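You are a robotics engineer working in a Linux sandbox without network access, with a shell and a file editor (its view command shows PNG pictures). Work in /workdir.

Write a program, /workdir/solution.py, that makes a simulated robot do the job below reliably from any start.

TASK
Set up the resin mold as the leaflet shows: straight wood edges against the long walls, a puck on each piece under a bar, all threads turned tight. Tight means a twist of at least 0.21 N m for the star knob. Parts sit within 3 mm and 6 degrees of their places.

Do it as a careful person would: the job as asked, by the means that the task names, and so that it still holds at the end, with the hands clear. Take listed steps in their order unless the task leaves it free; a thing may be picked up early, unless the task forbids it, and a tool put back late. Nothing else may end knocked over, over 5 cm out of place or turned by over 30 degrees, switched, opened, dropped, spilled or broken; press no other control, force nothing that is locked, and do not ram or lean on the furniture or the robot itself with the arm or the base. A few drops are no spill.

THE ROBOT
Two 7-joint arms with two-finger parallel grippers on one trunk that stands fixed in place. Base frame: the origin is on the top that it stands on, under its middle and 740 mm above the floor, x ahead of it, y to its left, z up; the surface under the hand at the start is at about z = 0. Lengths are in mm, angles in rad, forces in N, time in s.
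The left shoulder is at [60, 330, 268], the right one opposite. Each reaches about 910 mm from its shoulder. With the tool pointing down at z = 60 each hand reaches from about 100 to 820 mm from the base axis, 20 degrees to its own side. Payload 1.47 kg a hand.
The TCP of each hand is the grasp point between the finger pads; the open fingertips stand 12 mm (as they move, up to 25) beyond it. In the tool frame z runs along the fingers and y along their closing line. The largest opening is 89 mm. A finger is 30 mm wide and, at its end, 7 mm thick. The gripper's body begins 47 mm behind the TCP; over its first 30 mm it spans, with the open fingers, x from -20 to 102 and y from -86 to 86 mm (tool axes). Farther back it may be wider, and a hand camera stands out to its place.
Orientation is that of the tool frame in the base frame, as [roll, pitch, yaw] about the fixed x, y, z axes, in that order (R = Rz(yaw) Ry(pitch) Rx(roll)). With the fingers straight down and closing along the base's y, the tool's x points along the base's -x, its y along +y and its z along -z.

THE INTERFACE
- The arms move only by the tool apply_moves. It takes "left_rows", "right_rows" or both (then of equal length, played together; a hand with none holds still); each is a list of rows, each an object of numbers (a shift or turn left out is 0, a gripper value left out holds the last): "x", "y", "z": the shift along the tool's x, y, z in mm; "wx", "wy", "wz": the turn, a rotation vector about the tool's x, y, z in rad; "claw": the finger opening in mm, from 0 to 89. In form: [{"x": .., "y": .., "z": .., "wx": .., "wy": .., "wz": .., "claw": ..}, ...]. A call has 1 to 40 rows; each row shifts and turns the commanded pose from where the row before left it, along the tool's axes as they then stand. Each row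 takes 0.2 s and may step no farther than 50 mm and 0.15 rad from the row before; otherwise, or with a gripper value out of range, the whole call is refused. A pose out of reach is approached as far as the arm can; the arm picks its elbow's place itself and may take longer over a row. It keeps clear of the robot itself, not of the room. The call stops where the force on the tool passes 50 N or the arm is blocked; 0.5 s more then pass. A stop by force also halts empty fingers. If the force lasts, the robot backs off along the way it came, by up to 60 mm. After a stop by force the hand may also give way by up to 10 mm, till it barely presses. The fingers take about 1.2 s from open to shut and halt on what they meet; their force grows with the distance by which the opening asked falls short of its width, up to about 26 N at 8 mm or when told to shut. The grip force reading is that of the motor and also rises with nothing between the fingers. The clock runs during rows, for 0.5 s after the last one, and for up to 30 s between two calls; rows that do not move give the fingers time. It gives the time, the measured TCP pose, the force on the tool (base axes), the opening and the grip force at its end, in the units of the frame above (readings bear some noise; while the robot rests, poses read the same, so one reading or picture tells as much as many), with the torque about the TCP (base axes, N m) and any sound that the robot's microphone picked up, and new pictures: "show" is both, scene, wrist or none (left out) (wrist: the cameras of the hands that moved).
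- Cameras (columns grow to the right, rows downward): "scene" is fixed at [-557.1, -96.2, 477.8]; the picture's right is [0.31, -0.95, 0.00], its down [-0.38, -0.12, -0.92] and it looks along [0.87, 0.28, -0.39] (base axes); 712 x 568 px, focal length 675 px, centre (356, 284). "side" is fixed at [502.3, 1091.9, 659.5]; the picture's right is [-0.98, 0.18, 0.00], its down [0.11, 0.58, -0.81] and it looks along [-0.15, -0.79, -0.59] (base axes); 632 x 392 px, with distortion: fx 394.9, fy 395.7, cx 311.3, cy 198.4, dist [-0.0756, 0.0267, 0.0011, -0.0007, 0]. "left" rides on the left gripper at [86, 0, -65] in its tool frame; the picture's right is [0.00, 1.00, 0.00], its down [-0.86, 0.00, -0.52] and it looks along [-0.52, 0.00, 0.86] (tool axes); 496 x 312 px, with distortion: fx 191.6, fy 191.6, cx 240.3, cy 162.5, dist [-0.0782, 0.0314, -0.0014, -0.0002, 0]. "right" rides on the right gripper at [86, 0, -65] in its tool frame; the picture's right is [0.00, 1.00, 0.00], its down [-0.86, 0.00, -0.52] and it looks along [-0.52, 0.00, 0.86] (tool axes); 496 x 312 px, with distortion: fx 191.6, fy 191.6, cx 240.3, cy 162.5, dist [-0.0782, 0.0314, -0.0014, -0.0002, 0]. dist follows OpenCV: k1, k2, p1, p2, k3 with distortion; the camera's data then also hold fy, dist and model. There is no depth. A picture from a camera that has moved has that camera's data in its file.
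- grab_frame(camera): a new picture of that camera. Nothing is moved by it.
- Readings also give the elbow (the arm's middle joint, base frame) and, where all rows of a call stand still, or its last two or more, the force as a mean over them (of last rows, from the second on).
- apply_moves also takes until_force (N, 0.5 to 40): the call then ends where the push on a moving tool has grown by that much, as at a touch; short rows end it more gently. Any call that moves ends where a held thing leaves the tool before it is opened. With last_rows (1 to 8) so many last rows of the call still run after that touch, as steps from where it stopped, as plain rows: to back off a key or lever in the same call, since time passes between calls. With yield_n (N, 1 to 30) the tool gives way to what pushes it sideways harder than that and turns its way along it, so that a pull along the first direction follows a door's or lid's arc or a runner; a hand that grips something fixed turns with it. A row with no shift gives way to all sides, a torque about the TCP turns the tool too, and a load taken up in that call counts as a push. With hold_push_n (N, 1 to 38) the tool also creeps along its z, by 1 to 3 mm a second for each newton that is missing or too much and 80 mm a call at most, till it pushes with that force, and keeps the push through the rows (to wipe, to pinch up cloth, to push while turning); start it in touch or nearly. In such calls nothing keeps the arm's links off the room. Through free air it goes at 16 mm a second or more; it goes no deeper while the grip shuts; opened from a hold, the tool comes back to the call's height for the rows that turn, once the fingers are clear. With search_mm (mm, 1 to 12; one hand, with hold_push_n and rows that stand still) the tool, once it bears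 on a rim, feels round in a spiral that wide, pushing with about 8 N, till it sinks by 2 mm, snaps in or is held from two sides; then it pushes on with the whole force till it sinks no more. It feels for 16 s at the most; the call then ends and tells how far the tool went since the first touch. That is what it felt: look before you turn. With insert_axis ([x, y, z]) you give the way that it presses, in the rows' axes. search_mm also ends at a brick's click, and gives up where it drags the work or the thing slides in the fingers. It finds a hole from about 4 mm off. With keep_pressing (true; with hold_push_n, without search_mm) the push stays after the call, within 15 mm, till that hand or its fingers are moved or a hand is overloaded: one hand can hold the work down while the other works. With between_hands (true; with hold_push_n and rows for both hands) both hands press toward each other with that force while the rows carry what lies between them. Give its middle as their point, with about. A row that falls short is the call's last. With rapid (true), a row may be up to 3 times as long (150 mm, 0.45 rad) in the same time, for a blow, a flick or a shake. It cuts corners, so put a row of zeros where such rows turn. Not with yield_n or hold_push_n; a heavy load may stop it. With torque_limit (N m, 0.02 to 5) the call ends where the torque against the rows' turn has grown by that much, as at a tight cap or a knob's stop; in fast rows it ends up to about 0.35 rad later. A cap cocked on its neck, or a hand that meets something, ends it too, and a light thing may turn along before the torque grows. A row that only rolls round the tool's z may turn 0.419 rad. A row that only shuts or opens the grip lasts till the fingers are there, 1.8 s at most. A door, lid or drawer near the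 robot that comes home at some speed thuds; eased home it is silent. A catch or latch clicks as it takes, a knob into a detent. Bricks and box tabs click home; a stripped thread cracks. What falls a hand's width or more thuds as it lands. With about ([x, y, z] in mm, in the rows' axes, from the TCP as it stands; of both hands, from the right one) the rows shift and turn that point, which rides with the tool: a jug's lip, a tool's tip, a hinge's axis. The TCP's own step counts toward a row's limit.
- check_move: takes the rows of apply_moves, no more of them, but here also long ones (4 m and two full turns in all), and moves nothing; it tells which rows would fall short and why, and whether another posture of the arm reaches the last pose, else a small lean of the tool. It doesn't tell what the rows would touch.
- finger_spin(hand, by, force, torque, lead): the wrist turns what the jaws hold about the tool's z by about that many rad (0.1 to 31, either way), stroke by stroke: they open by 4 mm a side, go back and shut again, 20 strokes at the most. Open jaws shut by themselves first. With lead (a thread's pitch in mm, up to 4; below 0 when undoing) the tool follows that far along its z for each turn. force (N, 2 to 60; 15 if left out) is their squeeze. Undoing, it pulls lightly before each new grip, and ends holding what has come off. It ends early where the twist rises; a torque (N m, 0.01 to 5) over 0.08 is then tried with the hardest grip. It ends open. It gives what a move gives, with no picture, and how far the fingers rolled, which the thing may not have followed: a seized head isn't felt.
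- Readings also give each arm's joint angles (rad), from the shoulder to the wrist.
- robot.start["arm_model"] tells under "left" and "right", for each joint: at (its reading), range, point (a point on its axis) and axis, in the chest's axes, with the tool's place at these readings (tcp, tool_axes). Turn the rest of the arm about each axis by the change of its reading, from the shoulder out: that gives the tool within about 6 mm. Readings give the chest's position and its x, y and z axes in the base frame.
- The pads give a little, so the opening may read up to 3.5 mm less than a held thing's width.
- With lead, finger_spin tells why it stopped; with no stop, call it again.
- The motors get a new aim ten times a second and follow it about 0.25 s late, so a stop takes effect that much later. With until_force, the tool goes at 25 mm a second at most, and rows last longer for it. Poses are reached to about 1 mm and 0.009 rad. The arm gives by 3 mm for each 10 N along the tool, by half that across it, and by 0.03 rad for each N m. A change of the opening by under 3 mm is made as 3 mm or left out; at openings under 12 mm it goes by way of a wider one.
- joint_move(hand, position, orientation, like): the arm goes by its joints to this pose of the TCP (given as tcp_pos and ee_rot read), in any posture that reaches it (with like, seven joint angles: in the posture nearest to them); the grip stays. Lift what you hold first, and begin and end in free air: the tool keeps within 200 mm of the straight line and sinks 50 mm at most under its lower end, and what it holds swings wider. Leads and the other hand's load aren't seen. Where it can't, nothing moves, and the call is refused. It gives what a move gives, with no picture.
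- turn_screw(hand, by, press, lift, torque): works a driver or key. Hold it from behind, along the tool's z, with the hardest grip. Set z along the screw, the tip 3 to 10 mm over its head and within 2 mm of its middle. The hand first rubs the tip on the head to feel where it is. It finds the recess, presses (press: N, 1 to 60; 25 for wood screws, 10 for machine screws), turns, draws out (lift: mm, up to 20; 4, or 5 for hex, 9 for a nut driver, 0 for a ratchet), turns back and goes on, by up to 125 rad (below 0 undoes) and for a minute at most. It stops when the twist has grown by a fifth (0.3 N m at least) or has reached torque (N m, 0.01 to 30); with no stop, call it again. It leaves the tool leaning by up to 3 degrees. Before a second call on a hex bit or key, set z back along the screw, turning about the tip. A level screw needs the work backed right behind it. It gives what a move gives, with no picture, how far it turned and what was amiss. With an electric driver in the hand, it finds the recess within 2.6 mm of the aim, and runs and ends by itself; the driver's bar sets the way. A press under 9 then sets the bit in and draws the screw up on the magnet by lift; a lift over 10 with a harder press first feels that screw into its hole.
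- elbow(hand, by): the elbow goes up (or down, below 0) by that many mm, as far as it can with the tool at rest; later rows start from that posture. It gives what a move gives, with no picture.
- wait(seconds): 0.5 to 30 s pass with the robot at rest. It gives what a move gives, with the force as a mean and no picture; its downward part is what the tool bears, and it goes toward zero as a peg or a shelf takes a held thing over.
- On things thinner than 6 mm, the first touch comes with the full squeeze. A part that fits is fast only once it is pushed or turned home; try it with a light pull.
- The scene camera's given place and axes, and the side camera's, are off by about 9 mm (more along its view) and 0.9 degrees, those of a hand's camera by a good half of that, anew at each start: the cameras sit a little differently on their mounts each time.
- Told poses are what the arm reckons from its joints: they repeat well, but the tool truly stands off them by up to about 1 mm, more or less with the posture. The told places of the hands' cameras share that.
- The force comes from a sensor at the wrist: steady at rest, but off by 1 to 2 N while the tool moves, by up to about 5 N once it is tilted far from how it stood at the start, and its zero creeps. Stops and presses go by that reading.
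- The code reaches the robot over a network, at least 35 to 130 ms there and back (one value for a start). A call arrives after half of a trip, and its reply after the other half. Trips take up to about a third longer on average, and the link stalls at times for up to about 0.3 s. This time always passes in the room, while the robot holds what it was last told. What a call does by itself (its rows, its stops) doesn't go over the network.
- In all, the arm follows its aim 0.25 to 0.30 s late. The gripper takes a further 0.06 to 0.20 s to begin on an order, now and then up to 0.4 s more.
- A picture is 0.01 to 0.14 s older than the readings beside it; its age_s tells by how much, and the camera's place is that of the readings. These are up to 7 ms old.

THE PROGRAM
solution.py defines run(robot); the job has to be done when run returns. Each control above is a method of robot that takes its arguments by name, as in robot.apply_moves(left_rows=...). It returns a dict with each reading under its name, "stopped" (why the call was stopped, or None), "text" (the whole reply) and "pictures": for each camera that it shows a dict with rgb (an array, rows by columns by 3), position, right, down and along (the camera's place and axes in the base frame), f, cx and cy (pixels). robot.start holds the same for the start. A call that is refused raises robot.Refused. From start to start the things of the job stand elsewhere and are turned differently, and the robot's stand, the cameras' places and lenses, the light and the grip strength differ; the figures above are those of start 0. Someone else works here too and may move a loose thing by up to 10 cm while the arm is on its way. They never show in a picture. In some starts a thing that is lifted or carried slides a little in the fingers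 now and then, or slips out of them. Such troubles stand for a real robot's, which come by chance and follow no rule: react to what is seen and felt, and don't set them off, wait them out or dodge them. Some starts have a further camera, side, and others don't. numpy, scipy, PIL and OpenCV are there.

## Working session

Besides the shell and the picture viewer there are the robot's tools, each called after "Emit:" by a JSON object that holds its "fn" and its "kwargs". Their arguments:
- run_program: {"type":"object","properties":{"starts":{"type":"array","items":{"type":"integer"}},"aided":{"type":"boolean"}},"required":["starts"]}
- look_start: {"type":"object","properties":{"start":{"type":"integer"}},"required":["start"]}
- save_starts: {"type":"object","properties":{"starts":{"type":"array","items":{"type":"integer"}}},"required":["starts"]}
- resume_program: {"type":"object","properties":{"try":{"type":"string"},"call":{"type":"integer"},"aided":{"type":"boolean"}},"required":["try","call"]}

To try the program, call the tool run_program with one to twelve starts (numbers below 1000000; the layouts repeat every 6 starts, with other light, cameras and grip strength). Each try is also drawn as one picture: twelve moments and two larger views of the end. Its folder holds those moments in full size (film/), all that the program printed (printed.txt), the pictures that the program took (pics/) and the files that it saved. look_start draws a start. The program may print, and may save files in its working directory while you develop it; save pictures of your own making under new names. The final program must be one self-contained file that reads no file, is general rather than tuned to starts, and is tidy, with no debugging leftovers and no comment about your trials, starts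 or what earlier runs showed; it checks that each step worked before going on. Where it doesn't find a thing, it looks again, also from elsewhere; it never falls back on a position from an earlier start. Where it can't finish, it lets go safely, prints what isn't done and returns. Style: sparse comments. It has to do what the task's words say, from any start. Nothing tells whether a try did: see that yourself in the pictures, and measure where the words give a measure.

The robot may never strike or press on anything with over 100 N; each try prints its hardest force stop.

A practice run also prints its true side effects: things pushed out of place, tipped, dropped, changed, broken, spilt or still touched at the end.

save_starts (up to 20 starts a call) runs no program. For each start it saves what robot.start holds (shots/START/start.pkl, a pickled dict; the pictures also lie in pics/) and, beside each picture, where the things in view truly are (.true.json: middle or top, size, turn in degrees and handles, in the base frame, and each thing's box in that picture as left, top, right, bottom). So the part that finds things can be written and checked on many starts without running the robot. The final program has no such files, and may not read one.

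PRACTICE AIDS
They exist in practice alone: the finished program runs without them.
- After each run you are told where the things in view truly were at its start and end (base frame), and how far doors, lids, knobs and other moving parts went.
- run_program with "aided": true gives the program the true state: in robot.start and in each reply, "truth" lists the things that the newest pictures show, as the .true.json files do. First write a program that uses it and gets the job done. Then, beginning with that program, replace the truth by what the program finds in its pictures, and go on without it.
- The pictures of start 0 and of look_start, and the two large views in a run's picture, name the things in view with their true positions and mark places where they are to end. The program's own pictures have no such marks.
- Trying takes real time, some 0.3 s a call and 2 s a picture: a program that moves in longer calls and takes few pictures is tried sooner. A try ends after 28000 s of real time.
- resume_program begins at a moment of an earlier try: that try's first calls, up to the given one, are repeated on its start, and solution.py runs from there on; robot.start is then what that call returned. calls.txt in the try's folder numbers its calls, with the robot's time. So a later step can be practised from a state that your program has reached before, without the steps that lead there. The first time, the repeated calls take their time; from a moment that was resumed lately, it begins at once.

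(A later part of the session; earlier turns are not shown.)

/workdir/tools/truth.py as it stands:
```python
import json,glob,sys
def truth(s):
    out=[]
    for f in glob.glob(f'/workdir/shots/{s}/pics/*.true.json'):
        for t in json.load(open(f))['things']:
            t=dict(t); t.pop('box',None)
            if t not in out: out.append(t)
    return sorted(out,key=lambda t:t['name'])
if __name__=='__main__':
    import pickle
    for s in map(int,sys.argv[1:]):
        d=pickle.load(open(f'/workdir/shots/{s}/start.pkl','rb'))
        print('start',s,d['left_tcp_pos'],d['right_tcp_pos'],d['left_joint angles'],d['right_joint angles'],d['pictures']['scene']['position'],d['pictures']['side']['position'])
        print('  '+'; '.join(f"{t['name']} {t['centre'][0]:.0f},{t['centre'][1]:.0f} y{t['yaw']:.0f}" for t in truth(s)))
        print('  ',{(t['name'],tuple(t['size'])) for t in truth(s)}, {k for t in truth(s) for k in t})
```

```bash
cd /workdir; sed -n 290,560p src/m6_job.py; cat dev/x_run.py dev/rec.py dev/head.py tools/build.py
```

```text
            spots += [(c + turn + max(0, 60 - g) / 30, at(*p, 0, yaw)) for c, g, p in zip(cost, least, cells) if g > 28]
        return [T for _, T in sorted(spots, key=lambda s: s[0])]

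    def fetch_plan(self, kind, parts, slots):
        """A way to move one of the parts to a spot from which it can go straight to a slot."""
        spots, best = {}, None
        takes = [(grasp, arm, self.take_stop(arm, grasp, [part]))
                 for grasp, arm, part in itertools.product(self.grasps[kind], self.arms, parts)]
        for grasp, arm, take in sorted((t for t in takes if t[2]), key=lambda t: t[0].cost + t[2].cost)[:12]:
            part, tested = take.thing, []
            if part not in spots:
                spots[part] = self.free_spots(part)
            for spot in spots[part][:600]:
                if len(tested) == 4 or (best and grasp.cost + take.cost > best[0] - 9.5):
                    break
                if any(norm(between(spot, T) * [1, 1, 1, 0, 0, 60]) < 70 for T in tested):
                    continue
                leave = cheapest(self.stop(arm, grasp, spot @ turn, grasp.opening, None, (part,)) for turn in kind.turns())
                if leave:
                    tested.append(spot)
                    was, part.pose = part.pose, spot
                    onward = self.direct_plan(kind, [part], slots) if slots else [6]
                    part.pose = was
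                    cost = onward and grasp.cost + take.cost + leave.cost + onward[0]
                    if onward and (not best or cost < best[0]):
                        best = cost, arm, grasp, take, leave
        return best

    # Handling

    def confirm(self, part, view, turn):
        """Measures a loose part anew; anything unexpected is trouble."""
        kind = part.kind
        seen, coloured, bare = shares(view, kind, part.pose)
        T, spread, count = fit_pose([view], kind, part.pose, [3, 3, 0, 0, 0, 0.04 * bool(kind.ways)], (8, 4, 2, 2))
        if shares(view, kind, T)[1] < 0.7 or count < 10:
            part.sure = False
            raise Trouble(f"the {kind.name} is not where it was")
        if not kind.ways:
            T = at(*T[:3, 3], yaw_of(part.pose))
        part.pose = T
        return T @ turn

    def take(self, arm, grasp, stop, later):
        part = stop.thing
        turn = inv(part.pose) @ stop.pose
        self.go(arm, stop.track[0], [*stop.track[1:], *later])
        if arm.opening < OPEN - 4:
            arm.claw(OPEN)
        view = self.look(arm)
        T = self.confirm(part, view, turn) @ grasp.pose
        if right_way_round([view], part.kind, part.pose) is not part.pose:
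            part.pose = part.pose @ at(yaw=np.pi)
            raise Trouble(f"the {part.kind.name} lies the other way round")
        arm.claw(grasp.opening)
        arm.glide(raised(T, 50), raised(T, 36))
        T = self.confirm(part, self.look(arm), turn) @ grasp.pose
        if arm.hand_gap(T, grasp.opening, (part,)) < 0:
            arm.shunned.append(stop.track[0])
            raise Trouble(f"there is no room for the fingers beside the {part.kind.name}")
        if arm.move(raised(T, 28), T, size=4, until_force=6):
            arm.shunned.append(stop.track[0])
            raise Trouble(f"the fingers met something beside the {part.kind.name}")
        arm.claw(0)
        if not -4.5 < arm.opening - grasp.width < 2.5:
            raise Trouble(f"the {part.kind.name} was not gripped")
        part.pose = part.pose @ turn
        arm.held, arm.in_hand, arm.grip = part, inv(grasp.pose), arm.opening
        arm.glide(raised(T, 10), raised(T, HOVER), size=(5, 25))

    def measure_held(self, arm, view):
        """Corrects the held part's pose in the hand: slightly, unless the picture shows that it slid."""
        kind, expected = arm.held.kind, view.tool @ arm.in_hand
        turns = np.r_[1, 1, 1, np.full(3, bool(kind.ways))]
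        T, _, count = fit_pose([view], kind, expected, turns * [0.5, 0.4, 0.3, 0.002, 0.002, 0.004], (3, 2, 2), "all")
        slid, _, more = fit_pose([view], kind, expected, turns * [3, 0.5, 3, 0.004, 0.05, 0.008], (12, 6, 3, 2), "all")
        log("held", between(expected, T), count, between(expected, slid), more)
        arm.in_hand = inv(view.tool) @ (slid if more > 1.3 * count + 3 else T)

    def measure_mold(self, view):
        """Refits the base and what sits loosely on its studs; tells whether the picture bears that out."""
        world = self.world
        walls = [p for p in world.parts if p.kind in (LONG, BAR) and p.slot is not None]

        def model(y):
            T = world.base @ twist(y[:6])
            poses = [T @ p.slot @ at(dx, dy, 0, turn) for p, (dx, dy, turn) in zip(walls, y[6:].reshape(-1, 3))]
            return [(view, view.pose, pose) for pose in (T, *poses)]

        sigma = [1, 1, 0.5, 0.001, 0.001, 0.01] + [0.4, 0.4, 0.005] * len(walls)
        x, spread, count = robust_fit(model, len(sigma), [BASE] + [p.kind for p in walls], sigma, (6, 3, 2), "top")
        log("base", x[:6], count, spread[:2])
        if count < 40 or spread[:2].max() > 0.93:
            return False
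        world.move_base(world.base @ at(x[0], x[1], 0, x[5]))
        for wall, (dx, dy, turn) in zip(walls, x[6:].reshape(-1, 3)):
            wall.pose = world.base @ wall.slot @ at(dx, dy, 0, turn)
        return True

    def place_of(self, kind, slot):
        """Where a slot is now; cross walls and wood go by the long walls."""
        T = self.world.base @ slot
        if kind not in (CROSS, WALNUT, MAPLE):
            return T
        ends = [apply(p.pose @ inv(p.slot), np.array([slot[0, 3], p.slot[1, 3], 0]))
                for p in self.world.parts if p.kind is LONG]
        left, right = sorted(apply(inv(self.world.base), np.array(ends)).tolist(), key=lambda p: -p[1])
        x, y, _ = np.add(left, right) / 2
        return self.world.base @ at(x, y, 0, (right[0] - left[0]) / 136) @ at(-slot[0, 3]) @ slot

    def leave(self, arm, grasp, stop):
        part, slot = arm.held, stop.thing
        kind, fitting = part.kind, slot is not None
        offset = inv(self.world.base @ slot) @ stop.pose if fitting else None
        entry = ENTRY[kind] - stop.pose[2, 3] if fitting else 0
        seat = THREAD if kind is KNOB and fitting else 0
        self.go(arm, stop.track[0], stop.track[1:])
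        for attempt, nudge in enumerate([(0, 0), (0, 0), *circle(1.2, 6), *circle(2.2, 8)], not fitting):
            view = self.look(arm)
            self.measure_held(arm, view)
            if fitting and not self.measure_mold(view) and not attempt:
                if self.find_mold([arm]) > 4:
                    raise Trouble("the base was moved")
                self.go(arm, stop.track[0], stop.track[1:])
            goal = self.place_of(kind, slot) @ offset if fitting else stop.pose
            T = goal @ at(*nudge) @ inv(arm.in_hand)
            log("off", between(raised(T, arm.pose[2, 3] - T[2, 3]), arm.pose))
            arm.move(raised(T, entry + 12), raised(T, entry + 4), size=(5, 2), until_force=6)
            if attempt and self.lower(arm, raised(T, seat)) < (3.5 if seat else 10):
                break
            if attempt:
                arm.glide(raised(arm.aim, T[2, 3] + entry + 12 - arm.aim[2, 3]), size=8)
        else:
            raise Trouble(f"the {kind.name} did not go in")
        part.pose, arm.held = goal, None
        if seat:
            self.tighten(arm)
        else:
            arm.claw(grasp.width + 5)
        if kind in (WALNUT, MAPLE) and fitting:
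            self.push_home(arm, part, slot, grasp)
        arm.glide(raised(arm.aim, 10), raised(arm.aim, HOVER - goal[2, 3]), size=(5, 25))
        view = self.look(arm)
        if fitting:
            self.measure_mold(view)
            part.pose = self.place_of(kind, slot)
        T, spread, count = fit_pose([view], kind, part.pose, [2, 2, 0, 0, 0, 0.03 * bool(kind.ways)], (6, 3, 2))
        log("free z", between(part.pose, fit_pose([view], kind, part.pose, [1, 1, 2, 0, 0.02, 0.03 * bool(kind.ways)], (6, 3, 2), "all")[0]))
        log("left at", between(part.pose, T), count, np.array(shares(view, kind, T)))
        part.pose, part.slot = part.pose if fitting else T, slot

    def lower(self, arm, T):
        """Goes down as long as a light push gets it further; tells how far above T it ends."""
        for force in (5, 8, 10):
            drop = arm.aim[2, 3] - T[2, 3]
            marks = [max(drop - 8, 6), 6, -6] if drop > 6 else [-6]
            arm.move(*[raised(arm.aim, h - drop) for h in marks], size=(1.2, 4, 1.5)[-len(marks):], until_force=force)
            left = arm.pose[2, 3] - T[2, 3]
            log("left", left)
            if left < 2 or left > drop - 0.6 or (left < 10 and force > 5):
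                break
        return left

    def push_home(self, arm, part, slot, grasp):
        """One finger pushes the wood against its wall; the other one stays outside the mold."""
        goal = self.place_of(part.kind, slot)
        above, beside, home = push_poses(goal, part.kind, grasp.pose)
        arm.glide(raised(arm.aim, 10), raised(arm.aim, 66), size=(5, 25))
        arm.claw(OPEN)
        arm.glide(above)
        if arm.move(beside, size=4, until_force=6):
            raise Trouble(f"a finger met something beside the {part.kind.name}")
        log("push", bool(arm.move(home, size=1.5, until_force=4)), between(home, arm.pose))
        arm.glide(at(*goal[:3, 1] * 3) @ arm.aim)
        part.pose = goal

    def tighten(self, arm):
        """Runs the knob down in long strokes of the wrist, then turns it tight."""
        step, way = np.pi / 8, arm.chain.sign[6]
        for _ in range(int(2.5 * THREAD)):
            count = int((2.5 - way * arm.q[6]) / step)
            if count > 0 and arm.rows([{"wz": step}] * count, torque_limit=0.1)["stopped"]:
                break
            count = int((2.5 + way * arm.q[6]) / step) // 2 * 2
            arm.rows([{"claw": 40.0}, {"z": count / 16}] + [{"wz": -step}] * count + [{"claw": 0.0}, {}])
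            log("stroke", arm.pose[:3, 3], arm.q[6], arm.opening, arm.force)
        for _ in range(4):
            reply = arm.read(arm.call("finger_spin", hand=arm.name, by=12, torque=TORQUE, lead=1.0))
            log("spin", arm.pose[:3, 3], reply["stopped"], reply.get("fingers rolled"))
            if "torque asked" in str(reply["stopped"]):
                return
        raise Trouble("the star knob did not get tight")

    def advance(self, kind, slots):
        """Moves one part of the kind onward."""
        parts = [p for p in self.world.parts if p.kind is kind and p.slot is None]
        self.ways_in = {}
        plan = self.direct_plan(kind, parts, slots)
        if not plan and any(self.ways_in.values()):
            plan = self.fetch_plan(kind, parts, slots)
        if not plan:
            raise Trouble(f"no hand can take a {kind.name}")
        arm, grasp, take, leave = plan[1:]
        log(kind.name, arm.name, take.pose[:2, 3].round(), "->", leave.pose[:2, 3].round(), "slot" if leave.thing is not None else "spot",
              round(grasp.cost, 1), round(take.cost, 1), round(leave.cost, 1), take.track[-1], leave.track[-1])
        self.take(arm, grasp, take, leave.track[[0, -1]])
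        try:
            self.leave(arm, grasp, leave)
        except Trouble:
            if arm.held:
                arm.rise()
                self.leave(arm, grasp, Stop(0, take.pose, take.track, None))
            raise

    def find_mold(self, arms=None):
        """Seeks the mold about its last place, and tells how far it has moved."""
        world, was = self.world, self.world.base
        view = self.look_at(world.base[:3, 3], 330, arms)
        found = detect([view], BASE, (world.base[:2, 3] - 290, world.base[:2, 3] + 290), lambda P: P[..., 2] < 0, "solid")
        for score, T in found[:1]:
            if T[:2, 0] @ world.base[:2, 0] < 0:
                T = T @ at(yaw=np.pi)
            fits = [fit_pose([view], BASE, guess, [8, 8, 0, 0, 0, 0.05], (8, 4, 2), "top") for guess in (world.base, T)]
            log("mold", score, [f[2] for f in fits], between(world.base, max(fits, key=lambda f: f[2])[0]))
            world.move_base(max(fits, key=lambda f: f[2])[0])
        return norm(between(was, world.base) * [1, 1, 1, 0, 0, 100])

    def recover(self):
        """Lifts the hand clear and finds out anew where the mold and the parts near the hand are."""
        arm, near = self.active, self.active.pose[:2, 3]
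        arm.claw(min(OPEN, arm.opening + 5))
        arm.rise()
        arm.claw(OPEN)
        self.views = []
        self.look(arm)
        self.find_mold()
        for part in self.world.parts:
            if part.slot is None and norm(part.pose[:2, 3] - near) < 220:
                part.sure = False
        self.take_stock(near)

    def open_slots(self, slots):
        return [s for s in slots if not any(p.slot is s for p in self.world.parts)]


ENTRY = {LONG: STUD_TOP, CROSS: 55, WALNUT: 55, MAPLE: 55, PUCK: 55, BAR: STUD_TOP, KNOB: STUD_TOP}


def push_poses(goal, kind, grip):
    """Tool poses that bring one open finger down behind a piece of wood and push it to the goal."""
    R = frame(grip[:3, :3])
    top = kind.outline[:, 1].max()
    tips = [(GRIPS[kind][0], top - OPEN / 2 + dy, z + 15 * abs(grip[2, 0]))
            for dy, z in ((WOOD_GAP + 3, 78), (WOOD_GAP + 3, 13), (-1.5, 13))]
    return [goal @ at(*p) @ R @ at(z=-reach_of_tips(OPEN)) for p in tips]
def run(robot):
    import sys; sys.path.insert(0,'/workdir/dev')
    from rec import Rec
    import state,traceback
    resumed=robot.start['time_s']>0
    robot=Rec(robot); globals()['log']=robot.say
    try:
        if resumed:
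            robot.job=job=state.load(globals(),robot,open('/workdir/dev/resume.txt').read().strip())
            for a in job.arms: a.read(robot.start)
        else:
            robot.job=job=Job(robot); job.survey()
            log([(p.kind.name,*p.pose[:2,3].round().tolist()) for p in job.world.parts],*[a.mount for a in job.arms])
        fails=0
        for kind,slots in STEPS:
            while job.open_slots(slots):
                state.dump(job,globals(),f'state{robot.n}.pkl'); log('@')
                try: job.advance(kind,job.open_slots(slots))
                except Trouble as e:
                    print('trouble',e,robot.n); log('trouble',e); fails+=1
                    if fails>4 or job.active.held: raise
                    job.recover()
    except Trouble as e: print('TROUBLE',e,robot.n)
    finally: robot.save()
import pickle, time, traceback
class Rec:
    """Dev wrapper: logs calls, keeps pictures."""
    def __init__(s, robot):
        s._r=robot; s.Refused=robot.Refused; s.start=dict(robot.start); s.log=[]; s.pics=[]; s.w={}; s.n=0
        if 'arm_model' not in s.start: s.start['arm_model']=pickle.load(open('/workdir/shots/0/start.pkl','rb'))['arm_model']
        s.t=s.start['time_s']; s.note(s.start); s.f=open('trace.txt','w')
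    job=None; g=None
    def say(s,*a):
        import numpy as np
        def f(x):
            if isinstance(x,np.ndarray):
                if x.shape==(6,): return '['+' '.join(f'{v:.1f}' for v in x[:3])+'|'+' '.join(f'{v*1e3:.0f}' for v in x[3:])+']'
                return '['+' '.join(f'{v:.4g}' for v in x.round(2).ravel())+']'
            return f'{x:.2f}' if isinstance(x,float) else str(x)
        s.g=s.g or open('log.txt','w')
        print(f'c{s.n} p{len(s.pics)-1}',*map(f,a),file=s.g,flush=True)
    def ctx(s):
        j=s.job
        if j is None: return None
        return dict(mount={a.name:a.mount.copy() for a in j.arms},green={a.name:a.green.copy() for a in j.arms},held={a.name:a.held and (a.held.kind.name,a.in_hand.copy()) for a in j.arms},
                    base=j.world.base,parts=[(p.kind.name,p.pose.copy(),p.slot) for p in j.world.parts],call=s.n+1,stack=[f.name for f in traceback.extract_stack()[-10:-4]])
    def note(s,r):
        s.t=r.get('time_s',s.t)
        for h in ('left','right'):
            if h+'_gripper_width' in r: s.w[h]=r[h+'_gripper_width']
            if h in (r.get('pictures') or {}): s.pics.append((h,r['pictures'][h],s.w.get(h,89),s.t,s.ctx()))
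        if r.get('truth'): s.truth=r['truth']
    def __getattr__(s,name):
        def call(**k):
            t=time.time(); r=getattr(s._r,name)(**k); s.note(r); s.n+=1; s.last=r
            h=k.get('hand') or k.get('camera') or ('left' if 'left_rows' in k else 'right' if 'right_rows' in k else '')
            opt={a:(len(b) if 'rows' in a and isinstance(b,list) else b) for a,b in k.items() if a not in('hand','position','orientation','like','camera')}
            line=f"{s.n} t={s.t:.1f} {name} {h} {opt} real={time.time()-t:.1f}"
            if h and h+'_tcp_pos' in r: line+=f" p={r[h+'_tcp_pos']} F={r[h+'_wrist_force']} T={r[h+'_torque']} w={r[h+'_gripper_width']} g={r[h+'_finger_force']} q={[round(v,2) for v in r[h+'_joint angles']]}"
            if 'like' in k: line+=f" like={[round(v,2) for v in k['like']]}"
            if r.get('stopped'): line+=f" STOP {r['stopped']}"
            if 'leant' in r.get('text','') or name in('finger_spin',) or 'search_mm' in k or 'sound' in r.get('text','') or 'heard' in r.get('text',''): line+=' TEXT '+' | '.join(l for l in r['text'].splitlines() if not l.startswith(('left_','right_','chest','time_s')))
            print(line,file=s.f,flush=True)
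            return r
        return call
    def save(s): pickle.dump(s.pics,open('pics.pkl','wb'))
def boot(robot,path):
    import sys; sys.path.insert(0,'/workdir/dev')
    from rec import Rec
    import state
    np.set_printoptions(precision=2,suppress=True,linewidth=200)
    robot=Rec(robot); job=state.load(globals(),robot,'/workdir/runs/'+path)
    for a in job.arms: a.read(robot.start)
    return robot,job
import glob,sys
# build.py [extra files appended]; writes solution.py and dev/sol.py (library without extras)
src=''.join(open(f).read() for f in sorted(glob.glob('/workdir/src/m*.py')))
open('/workdir/dev/sol.py','w').write(src)
open('/workdir/solution.py','w').write(src+''.join('\n\n'+open(f).read() for f in sys.argv[1:]))
print(src.count('\n'),'lines')
```

```bash
cd /workdir; cat dev/fake.py dev/p3.py; cat tools/stats.py; ls runs | tail -12
```

```text
"""Offline stand-in robot: kinematics, crude contacts, flat rendering."""
import sys,pickle; sys.path.insert(0,'/workdir/tools'); sys.path.insert(0,'/workdir/dev')
from sol import *
from truth import truth
NAMES={'mold base':BASE,'long wall':LONG,'cross wall':CROSS,'walnut piece':WALNUT,'maple piece':MAPLE,'red puck':PUCK,'clamp bar':BAR}
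COL={BASE:(205,200,188),LONG:(35,105,150),CROSS:(35,105,150),WALNUT:(92,58,36),MAPLE:(205,172,112),PUCK:(170,32,26),BAR:(185,182,175),KNOB:(42,40,40)}
def true_parts(T):
    out=[]
    for t in T:
        k=NAMES.get(t['name'])
        if k: out.append(Part(k,at(*t['centre'][:2],t['centre'][2]-t['size'][2]/2,np.radians(t['yaw']+(90 if k in(CROSS,BAR) else 0)))))
    return out
def overlap(a,b,gap):
    return min(b.kind.distance(apply(inv(b.pose)@a.pose,lifted(a.kind.points,3))).min(),a.kind.distance(apply(inv(a.pose)@b.pose,lifted(b.kind.points,3))).min())<gap
class Layout: pass
def layout(n):
    """n<6: the practice layouts; else random ones of the same family."""
    rng=np.random.default_rng(n); L=Layout(); src=n%6
    P=true_parts(truth(src)); base=[p for p in P if p.kind is BASE][0]; P=[p for p in P if p is not base]
    th=np.radians(45 if src==3 else -45)   # direction of the room wall
    T0=at(*base.pose[:2,3],0,th-np.pi/2)
    if (base.pose[:2,1]@[np.cos(th),np.sin(th)])<0: base.pose=base.pose@at(yaw=np.pi)
    T=T0
    if n>=6:
        for _ in range(2000):
            th=np.radians(rng.choice([-45,45,-45,45,-30,30,0,-60,60])+rng.normal()*3); r=rng.uniform(380,520); a=rng.normal(-th*.5,.15)
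            T=at(r*np.cos(a),r*np.sin(a),0,th-np.pi/2); S=apply(inv(T),np.array([[60,330,0],[60,-330,0],[0,0,0.]]))
            if S[:,1].max()<190 and S[:,1].min()>-470 and abs(S[:,0]).max()<720: break
        base.pose=T@at(yaw=rng.uniform(-.12,.12))
    L.table=T; L.base=base; S=apply(inv(T),np.array([[60,330,0],[60,-330,0],[0,0,0.]])); L.front=min(-380,S[:,1].min()-90); L.back=370
    L.leaflet=T@at(rng.uniform(-30,30),rng.uniform(160,185),0,rng.uniform(-.15,.15))
    L.junk=[(apply(T,np.array([x,y,0.])),r,h,c) for x,y,r,h,c in [(-690,300,42,225,(215,205,190)),(-590,305,42,215,(215,150,70)),(-420,320,24,45,(50,45,45)),(330,320,14,75,(190,175,60)),(390,320,20,70,(150,140,30)),(460,325,24,45,(45,40,55))]]
    if src==3 and n<6: L.junk=[(p+(T[:3,0]*230 if i<2 else 0),r,h,c) for i,(p,r,h,c) in enumerate(L.junk)]
    L.junk=[j for j in L.junk if min(norm(j[0][:2]-s) for s in ([60,330],[60,-330]))>130]
    W=World([np.array([60,330,268.]),np.array([60,-330,268.])]); W.leaflet=L.leaflet
    def fits(p,others,gap=7):
        X=apply(p.pose,lifted(p.kind.points,5)); Y=apply(inv(T),X)
        return (W.stand_distance(X).min()>2 and W.leaflet_distance(X).min()>12 and not any(overlap(p,o,gap) for o in others+[base]) and min(norm(p.pose[:2,3]-s) for s in ([60,330],[60,-330]))<815
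          and Y[:,1].min()>L.front+20 and all(norm(X[:,:2]-j[0][:2]).min()>j[1]+40 for j in L.junk) and BASE.distance(apply(inv(base.pose),X)).min()>15)
    def scatter(p,M,spread,turn):
        for i in range(3000):
            p.pose=at(*(rng.normal(size=2)*spread*(1+i/100)))@M@at(yaw=rng.normal()*turn)
            if fits(p,done): break
        done.append(p)
    done=[]
    if n>=6:
        for p in P: scatter(p,T@inv(T0)@p.pose@at(yaw=np.pi*(rng.random()<.2)),22,.15)
    else: done=P
    for x in (-110,-40,30,100): scatter(Part(KNOB,None),T@at(x,-155),15,1)
    L.parts=done; return L
class Fake:
    class Refused(Exception): pass
    def __init__(s,n,trouble=0):
        s.rng=np.random.default_rng(n+999); s.L=layout(n); d=pickle.load(open(f'/workdir/shots/{n%52 if n<6 else 1+n%2}/start.pkl','rb')); s.t=0; s.n=0; s.hits={}; s.trouble=trouble
        s.C={h:Chain(d,h) for h in ('left','right')}; s.q={h:np.array(d[h+'_joint angles']) for h in s.C}; s.w={h:89. for h in s.C}; s.held={h:None for h in s.C}
        s.mount={h:s.rng.normal(size=6)*[3,3,6,.006,.006,.006] for h in s.C}; s.proto=d['pictures']['left']; s.npic=0
        if n>=6:
            for h,sg in (('left',1),('right',-1)):
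                for _ in range(200):
                    p=s.L.table[:3,3]+[s.rng.normal()*50,sg*210+s.rng.normal()*50,s.rng.uniform(290,360)]; Q=s.C[h].postures(tool_pose(p,np.pi))
                    if len(Q) and apply(inv(s.L.table),p)[1]<220 and norm(p[:2]-s.C[h].shoulder[:2])>300: s.q[h]=Q[(abs(Q[:,2])+abs(Q[:,4])).argmin()]; break
        s.W=World([c.shoulder for c in s.C.values()]); s.W.leaflet=s.L.leaflet; s.W.base=s.L.base.pose; s.W.parts=s.L.parts; pass
        nrm=s.L.table[:2,1]; s.W.wall=np.r_[nrm,nrm@s.L.table[:2,3]+s.L.back+15]; s.W.clutter=np.full((2,2,2),999.)
        s.start=s.reply(); s.start.update(arm_model=d['arm_model'],pictures={h:s.render(h) for h in s.C}); s.start['chest position']=d['chest position']
    def T(s,h): return s.C[h].pose(s.q[h])
    def reply(s,stopped=None,text=''):
        s.n+=1; r={'stopped':stopped,'text':text,'time_s':s.t,'pictures':{}}
        for h in s.C:
            T=s.T(h); r.update({h+'_tcp_pos':list(T[:3,3]+s.rng.normal(size=3)*.2),h+'_ee_rot':list(Rot.from_matrix(T[:3,:3]).as_euler('xyz')),h+'_wrist_force':[0,0,0],h+'_torque':[0,0,0],h+'_gripper_width':s.w[h],h+'_finger_force':26 if s.held[h] else 0,h+'_joint angles':list(s.q[h])})
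        return r
    def carry(s,h):
        if s.held[h]: s.held[h][0].pose=s.T(h)@s.held[h][1]
    def check(s,h,why):
        c=s.C[h]; B=hand_balls(s.w[h]); C,r=c.balls(s.q[h][None],B); k=np.r_[c.link,np.full(len(B),6)]>0; C,r=C[0,k],r[k]
        skip=[s.held[h][0]] if s.held[h] else []; skip+=[p for p in s.L.parts if getattr(p,"placed",False) and p.kind in(WALNUT,MAPLE,KNOB)]
        o='left' if h=='right' else 'right'; D,q=s.C[o].balls(s.q[o][None],hand_balls(s.w[o]))
        for name,g in (('world',s.W.distance(C,skip)-r),('table',C[:,2]-r),('arm',(norm(C[:,None]-D[0])-q).min(1)-r),('junk',np.min([post_distance(C,*j[0][:2],j[1],j[2]) for j in s.L.junk],0)-r)):
            if g.min()<-.7: s.hits.setdefault((name,why,h),(s.n,round(g.min(),1),C[g.argmin()].round().tolist(),r[g.argmin()]))
    def support(s,p):
        X=inv(s.L.base.pose)@p.pose
        if BASE.distance(X[:3,3]*[1,1,0])>0: return 0
        for k,slots in STEPS:
            if k is p.kind:
                for S in slots:
                    d=inv(S)@X
                    if norm(d[:2,3])<(25 if k in(WALNUT,MAPLE) else 4 if k is PUCK else 1.2): return getattr(p,"thread",71.5) if k is KNOB else S[2,3]
        return 55 if p.kind in(CROSS,WALNUT,MAPLE,PUCK) else 79
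    def set_claw(s,h,w):
        T=s.T(h)
        if s.held[h] and w>s.w[h]+1:
            p=s.held[h][0]; s.held[h]=None; z=s.support(p)
            if p.pose[2,3]-z>3: s.hits[('drop',p.kind.name,h)]=(s.n,p.pose[2,3]-z)
            p.pose=at(*p.pose[:2,3],z,yaw_of(p.pose)); p.placed=z>0
        elif s.held[h]: return
        elif w<s.w[h]:
            for p in s.L.parts:
                X=np.concatenate([apply(inv(T)@p.pose,lifted(p.kind.points,z)) for z in (p.kind.height,p.kind.height-4)]); X=X[(abs(X[:,0])<15)&(abs(X[:,1])<s.w[h]/2+1)&(X[:,2]<reach_of_tips(s.w[h])+2)]
                if len(X)>2 and np.ptp(X[:,1])>w:
                    G=inv(T)@p.pose; a=(yaw_of(G)+np.pi/2)%np.pi-np.pi/2 if p.kind.ways else 0
                    s.held[h]=p,at(y=-(X[:,1].max()+X[:,1].min())/2)@at(yaw=-a)@G; s.w[h]=np.ptp(X[:,1])+(1.5 if p.kind is KNOB else -.5); s.carry(h); return
        s.w[h]=w
    def shove(s,h):
        if s.held[h]: return
        B=hand_balls(s.w[h]); X=apply(s.T(h),B[:,:3])
        for p in s.L.parts:
            if getattr(p,"placed",False) and p.kind in(WALNUT,MAPLE):
                Y=apply(inv(p.pose),X); k=(abs(Y[:,0])<49)&(Y[:,2]<24)&(Y[:,1]>0)
                if k.any():
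                    d=(Y[k,1]-B[k,3]-np.interp(Y[k,0],p.kind.outline[:1:-1,0],p.kind.outline[:1:-1,1])).min()
                    if d<0: p.pose=p.pose@at(y=d)
    def apply_moves(s,left_rows=None,right_rows=None,until_force=None,hold_push_n=None,show=None,**k):
        h='left' if left_rows else 'right'; rows=left_rows or right_rows; T=s.T(h); s.t+=.7
        if len(rows)>40: raise s.Refused('too many rows')
        if hold_push_n: rows=rows+[{'z':1}]*30
        for r in rows:
            v=np.array([r.get(a,0) for a in ('x','y','z','wx','wy','wz')],float); s.t+=.2
            if norm(v[:3])>50 or norm(v[3:])>(.15 if norm(v[:5]) else .419): raise s.Refused('row too long')
            T=T@twist(v); q0=s.q[h]; s.q[h]=s.C[h].follow(s.q[h],T); s.carry(h)
            if s.held[h] and s.held[h][0].kind is KNOB and v[5]>.2 and s.support(s.held[h][0])>60:
                p=s.held[h][0]; p.thread=s.support(p)-v[5]/6.283; p.pose[2,3]=p.thread; s.held[h]=p,inv(s.T(h))@p.pose
                if p.thread<65: return s.reply('torque')
            if 'claw' in r: s.set_claw(h,r['claw']); s.t+=.8
            s.shove(h); s.check(h,'rows')
            if s.C[h].slack(s.q[h])<0: s.hits[('limit',h)]=s.n
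            if s.held[h]:
                p=s.held[h][0]; d=s.support(p)-p.pose[2,3]
                if d>1.5 and (T[:3,:3]@v[:3])[2]<-.05:
                    s.q[h]=s.C[h].follow(s.q[h],at(z=d-.5)@T); s.carry(h)
                    if not(until_force or hold_push_n): s.hits[('ram',p.kind.name)]=s.n
                    return s.reply(None if hold_push_n else 'force')
        r=s.reply()
        if show: r['pictures']=s.grab_frame(h)['pictures']
        return r
    def joint_move(s,hand,position,orientation,like):
        q0=s.q[hand]; s.t+=1+abs(np.subtract(like,q0)).max()*1.3
        for q in np.linspace(q0,like,20): s.q[hand]=q; s.check(hand,'joint')
        s.carry(hand); return s.reply()
    def wait(s,seconds): s.t+=seconds; return s.reply()
    def finger_spin(s,hand,by,force=15,torque=None,lead=0):
        s.t+=abs(by); T=s.T(hand); K=[p for p in s.L.parts if p.kind is KNOB and norm(p.pose[:2,3]-T[:2,3])<4]; s.held[hand]=None; s.w[hand]=38.
        if not K: return s.reply(None,'no stop')
        d=min(by/6.283*lead,K[0].pose[2,3]-65); K[0].placed=True; K[0].pose=at(z=-d)@K[0].pose; s.q[hand]=s.C[hand].follow(s.q[hand],at(z=-d)@T)
        return s.reply('the twist at the wrist rose to the torque asked for' if K[0].pose[2,3]<65.01 else None,'')
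    def grab_frame(s,camera): s.npic+=1; return {'pictures':{camera:s.render(camera)},'stopped':None}
    def render(s,h):
        told=s.T(h)@CAMERA; cam=told@twist(s.mount[h]); eye=cam[:3,3]; p=s.proto; v=View.__new__(View); v.lens=[p['f'],p['cx'],p['cy']]+list(p['dist'][:4]); im=np.zeros((624,992,3),np.uint8); im[:]=(105,62,40); Ci=inv(cam)
        def poly(P,col):
            if not (apply(Ci,P)[:,2]>5).any(): return
            X=apply(Ci,P)
            for n in ((1,0,1.7),(-1,0,1.7),(0,1,1.1),(0,-1,1.1)):
                d=X@n
                if (d>=0).all(): continue
                if (d<=0).all(): return
                Y=[]
                for i in range(len(X)):
                    j=(i+1)%len(X)
                    if d[i]>=0: Y.append(X[i])
                    if (d[i]>=0)!=(d[j]>=0): Y.append(X[i]+(X[j]-X[i])*d[i]/(d[i]-d[j]))
                X=np.array(Y)
            x=X/np.maximum(X[:,2:],1e-6); y=np.roll(x,-1,0); m=1+int(norm(x-y).max()*12); x=(x[:,None]+(y-x)[:,None]*(np.arange(m)/m)[:,None]).reshape(-1,3)
            cv2.fillPoly(im,[np.int32((v.project(x,np.eye(4))*2+.5)*16)],[float(c) for c in col],cv2.LINE_8,4)
        def prism(T,O,z0,z1,col,bores=None):
            e=apply(inv(T),eye); A,B=O,np.roll(O,-1,0); N=unit(B-A)[:,::-1]*[1,-1]
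            for i in sorted(np.nonzero(((e[:2]-A)*N).sum(1)>0)[0],key=lambda i:-norm(e[:2]-(A[i]+B[i])/2)):
                poly(apply(T,np.array([[*A[i],z0],[*B[i],z0],[*B[i],z1],[*A[i],z1]])),np.array(col)*(.7+.1*N[i,0]))
            poly(apply(T,lifted(O,z1 if e[2]>z1 else z0)),col)
            if bores is not None:
                for b in bores.reshape(-1,16,2): poly(apply(T,lifted(b,z1)),np.array(col)*.35)
        L=s.L; poly(apply(L.table,np.array([[-2000,L.back+15,-740],[2000,L.back+15,-740],[2000,L.back+15,1500],[-2000,L.back+15,1500.]])),(190,185,170))
        poly(apply(L.table,np.array([[-820,L.front,0],[820,L.front,0],[820,L.back,0],[-820,L.back,0.]])),(112,140,108))
        poly(apply(L.leaflet,np.array([[-180,0,1],[180,0,1],[180,210,1],[-180,210,1.]])),(170,165,150)); prism(L.base.pose,BASE.outline,0,15,COL[BASE])
        jobs=[]
        def add(c,f,*a,layer=0): jobs.append((-layer,norm(c[:2]-eye[:2]),len(jobs),f,a))
        held=[x[0] for x in s.held.values() if x]
        for q in L.parts:
            c=apply(q.pose,np.clip(apply(inv(q.pose),eye)*[1,1,0],[*-q.kind.half,0],[*q.kind.half,0]))
            add(c,prism,q.pose,q.kind.outline,q.kind.foot,q.kind.height,COL[q.kind],q.kind.bores,layer=6 if q in held else {BAR:2,KNOB:4}.get(q.kind,0)*getattr(q,"placed",False))
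        walls=[q for q in L.parts if getattr(q,"placed",False) and q.kind is LONG]
        for x,y in STUDS: add(apply(L.base.pose,np.array([x,y,0.])),prism,L.base.pose@at(x,y),circle(3,10),65 if any(getattr(q,"placed",False) and q.kind is BAR and (inv(L.base.pose)@q.pose)[0,3]*x>0 for q in L.parts) else 55 if any((inv(L.base.pose)@q.pose)[1,3]*y>0 for q in walls) else 15,79,(150,148,142),layer=3)
        for c,r,hh,col in L.junk+[(np.array([60,330,0.]),63,10,(220,218,210)),(np.array([60,-330,0.]),63,10,(220,218,210)),(np.zeros(3),45,85,(110,108,104))]: add(c,prism,at(*c),circle(r,14),0,hh,col,layer=hh>100)
        for c,r,z0,z1,col in [((60,330),46,10,330,(220,218,210)),((60,-330),46,10,330,(220,218,210)),((-5,0),15,105,900,(50,52,62))]: add(np.array(c),prism,at(*c),circle(r,14),z0,z1,col,layer=5)
        add(np.zeros(2),prism,at(-20),rectangle(180,54),85,105,(35,35,42),layer=4.5)
        add(L.leaflet[:3,3],poly,apply(L.leaflet,np.array([[-212,0,0],[212,0,0],[212,140,262],[-212,140,262.]])),(200,192,175),layer=.5)
        for j in sorted(jobs,key=lambda j:j[:3],reverse=True): j[3](*j[4])
        for sg in (1,-1): prism(s.T(h)@frame(DOWN,(0,sg*(s.w[h]/2+4),reach_of_tips(s.w[h]))),rectangle(30,7),0,60,(22,22,20))
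        im=cv2.GaussianBlur(cv2.resize(im,(496,312),interpolation=cv2.INTER_AREA),(0,0),.6)+s.rng.normal(size=(312,496,3))*1.5
        return dict(p,rgb=np.uint8(im.clip(0,255)),position=told[:3,3],right=told[:3,0],down=told[:3,1],along=told[:3,2])
    def score(s):
        bad=[]
        for k,slots in STEPS:
            for S in slots:
                e=min(norm((inv(s.L.base.pose@S)@p.pose)[:3,3]) for p in s.L.parts if p.kind is k)
                if e>2.8: bad.append((k.name,round(e,1)))
        return bad
def sheet(views,name,cols=4,scale=1):
    ims=[np.uint8(v.rgb if hasattr(v,'rgb') else v) for v in views]; ims+=[0*ims[0]]*(-len(ims)%cols)
    cv2.imwrite(f'/workdir/view/{name}.png',cv2.resize(np.vstack([np.hstack(ims[i:i+cols]) for i in range(0,len(ims),cols)]),None,fx=scale,fy=scale,interpolation=cv2.INTER_AREA)[...,::-1])
from data import *
import time,traceback,sol,state
def say(*a):
    if a[0] in ('trouble',) or (VERB and a[0] not in('held','base','off','left','stroke','free z','left at','push','spin','long wall','cross wall','star knob')): print(" ",*[x.round(1).tolist() if isinstance(x,np.ndarray) else x for x in a])
VERB='-v' in sys.argv
if '-vv' in sys.argv: say=lambda *a: print(' ',*[x.round(1).tolist() if isinstance(x,np.ndarray) else x for x in a])
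sol.log=say
orig=Arm.route
def route(self,goal):
    t=time.time(); out=orig(self,goal)
    if not out and not job.world.surveying:
        ends=np.array([self.q,goal])
        print('FAIL',self.name,self.q.round(2),goal.round(2),self.pose[:3,3].round(),self.chain.pose(goal)[:3,3].round(),'other',self.other.pose[:3,3].round(),self.gaps(ends,True,True).round().tolist(),self.held and self.held.kind.name,round(time.time()-t,1))
    return out
og=Job.go
def go(self,arm,goal,later=(),retreat=True):
    try: return og(self,arm,goal,later,retreat)
    except Trouble:
        if not job.world.surveying: job.goal=arm.name,goal,later; state.dump(job,vars(sol),f'fail{n}.pkl')
        raise
Job.go=go
oa=Job.advance
def adv(self,kind,slots):
    self.robot.proto=dict(self.robot.proto); L=self.robot; r,self.robot=self.robot,None
    for a in self.arms: a.robot=None
    import copy
    class Box: pass
    b=Box(); b.robot=None; b.views=[]; v,self.views=self.views,[]
    t=state.table(vars(sol),0); ids={id(x):k for k,x in t.items() if k!='robot'}
    class P(pickle.Pickler):
        def persistent_id(s,o): return ids.get(id(o))
    with open(f'snap/{n}_{r.n}.pkl','wb') as f: P(f).dump((self,r))
    self.views=v; self.robot=r
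    for a in self.arms: a.robot=r
    return oa(self,kind,slots)
Job.advance=adv
def begin(a):
    if '_' not in a:
        R=Fake(int(a)); job=Job(R); return R,job
    job,R=state.load(vars(sol),None,f'snap/{a}.pkl'); job.robot=R
    for x in job.arms: x.robot=R
    return R,job
for a in [a for a in sys.argv[1:] if a[0]!='-']:
    t=time.time(); n=int(a.split('_')[0]); R,job=begin(a); fails=0
    try:
        if job.world.base is None: job.survey()
        for kind,slots in STEPS:
            while job.open_slots(slots):
                try: job.advance(kind,job.open_slots(slots))
                except Trouble as e:
                    say('trouble',e,R.n); fails+=1
                    if '-1' in sys.argv: sheet(job.views[-6:],f'f{n}',3,.9)
                    if fails>3 or job.active.held or '-1' in sys.argv: raise
                    job.recover()
    except Trouble as e: print('TROUBLE',e)
    except Exception: traceback.print_exc()
    print(n,'t',round(R.t),'calls',R.n,'pics',R.npic,'cpu',round(time.time()-t),'bad',len(R.score()),'hits',R.hits)
import sys,glob,re,collections
import numpy as np
np.set_printoptions(precision=1,suppress=True,linewidth=220)
S=collections.defaultdict(lambda:collections.defaultdict(list))
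num=lambda s:[float(x) for x in re.findall(r'-?\d+\.?\d*',s)]
for f in sorted(sum([glob.glob(f'/workdir/runs/{a}*/log.txt') for a in sys.argv[1:]],[])):
    kind=None
    for l in open(f):
        c,p,t=l.strip().split(' ',2)
        m=re.match(r'(long wall|cross wall|walnut|maple|puck|clamp bar|star knob).* (slot|spot) ',t)
        if m: kind=m[1] if m[2]=='slot' else None; tries=0; continue
        if not kind: continue
        if t.startswith('off'): tries+=1
        elif t.startswith('left at'): S[kind]['at'].append(num(t)[:7]); S[kind]['left'].append(last); S[kind]['tries'].append(tries-1)
        elif t.startswith('left'): last=num(t)[0]
        elif t.startswith('free z'): S[kind]['z'].append(num(t)[2])
for k,d in S.items():
    a=np.array(d['at']); print(k,len(a),'tries',collections.Counter(d['tries']).most_common(),'left',np.percentile(d['left'],[0,50,100]),'z',np.percentile(d['z'],[0,50,100]),'x',np.percentile(a[:,0],[0,50,100]),'y',np.percentile(a[:,1],[0,50,100]),'yaw',abs(a[:,5]).max(),'n',a[:,6].min())
016_start3
017_start3
018_start3
019_start3
020_start3
021_start54
021_start55
021_start56
021_start57
021_start58
021_start59
022_start0
```

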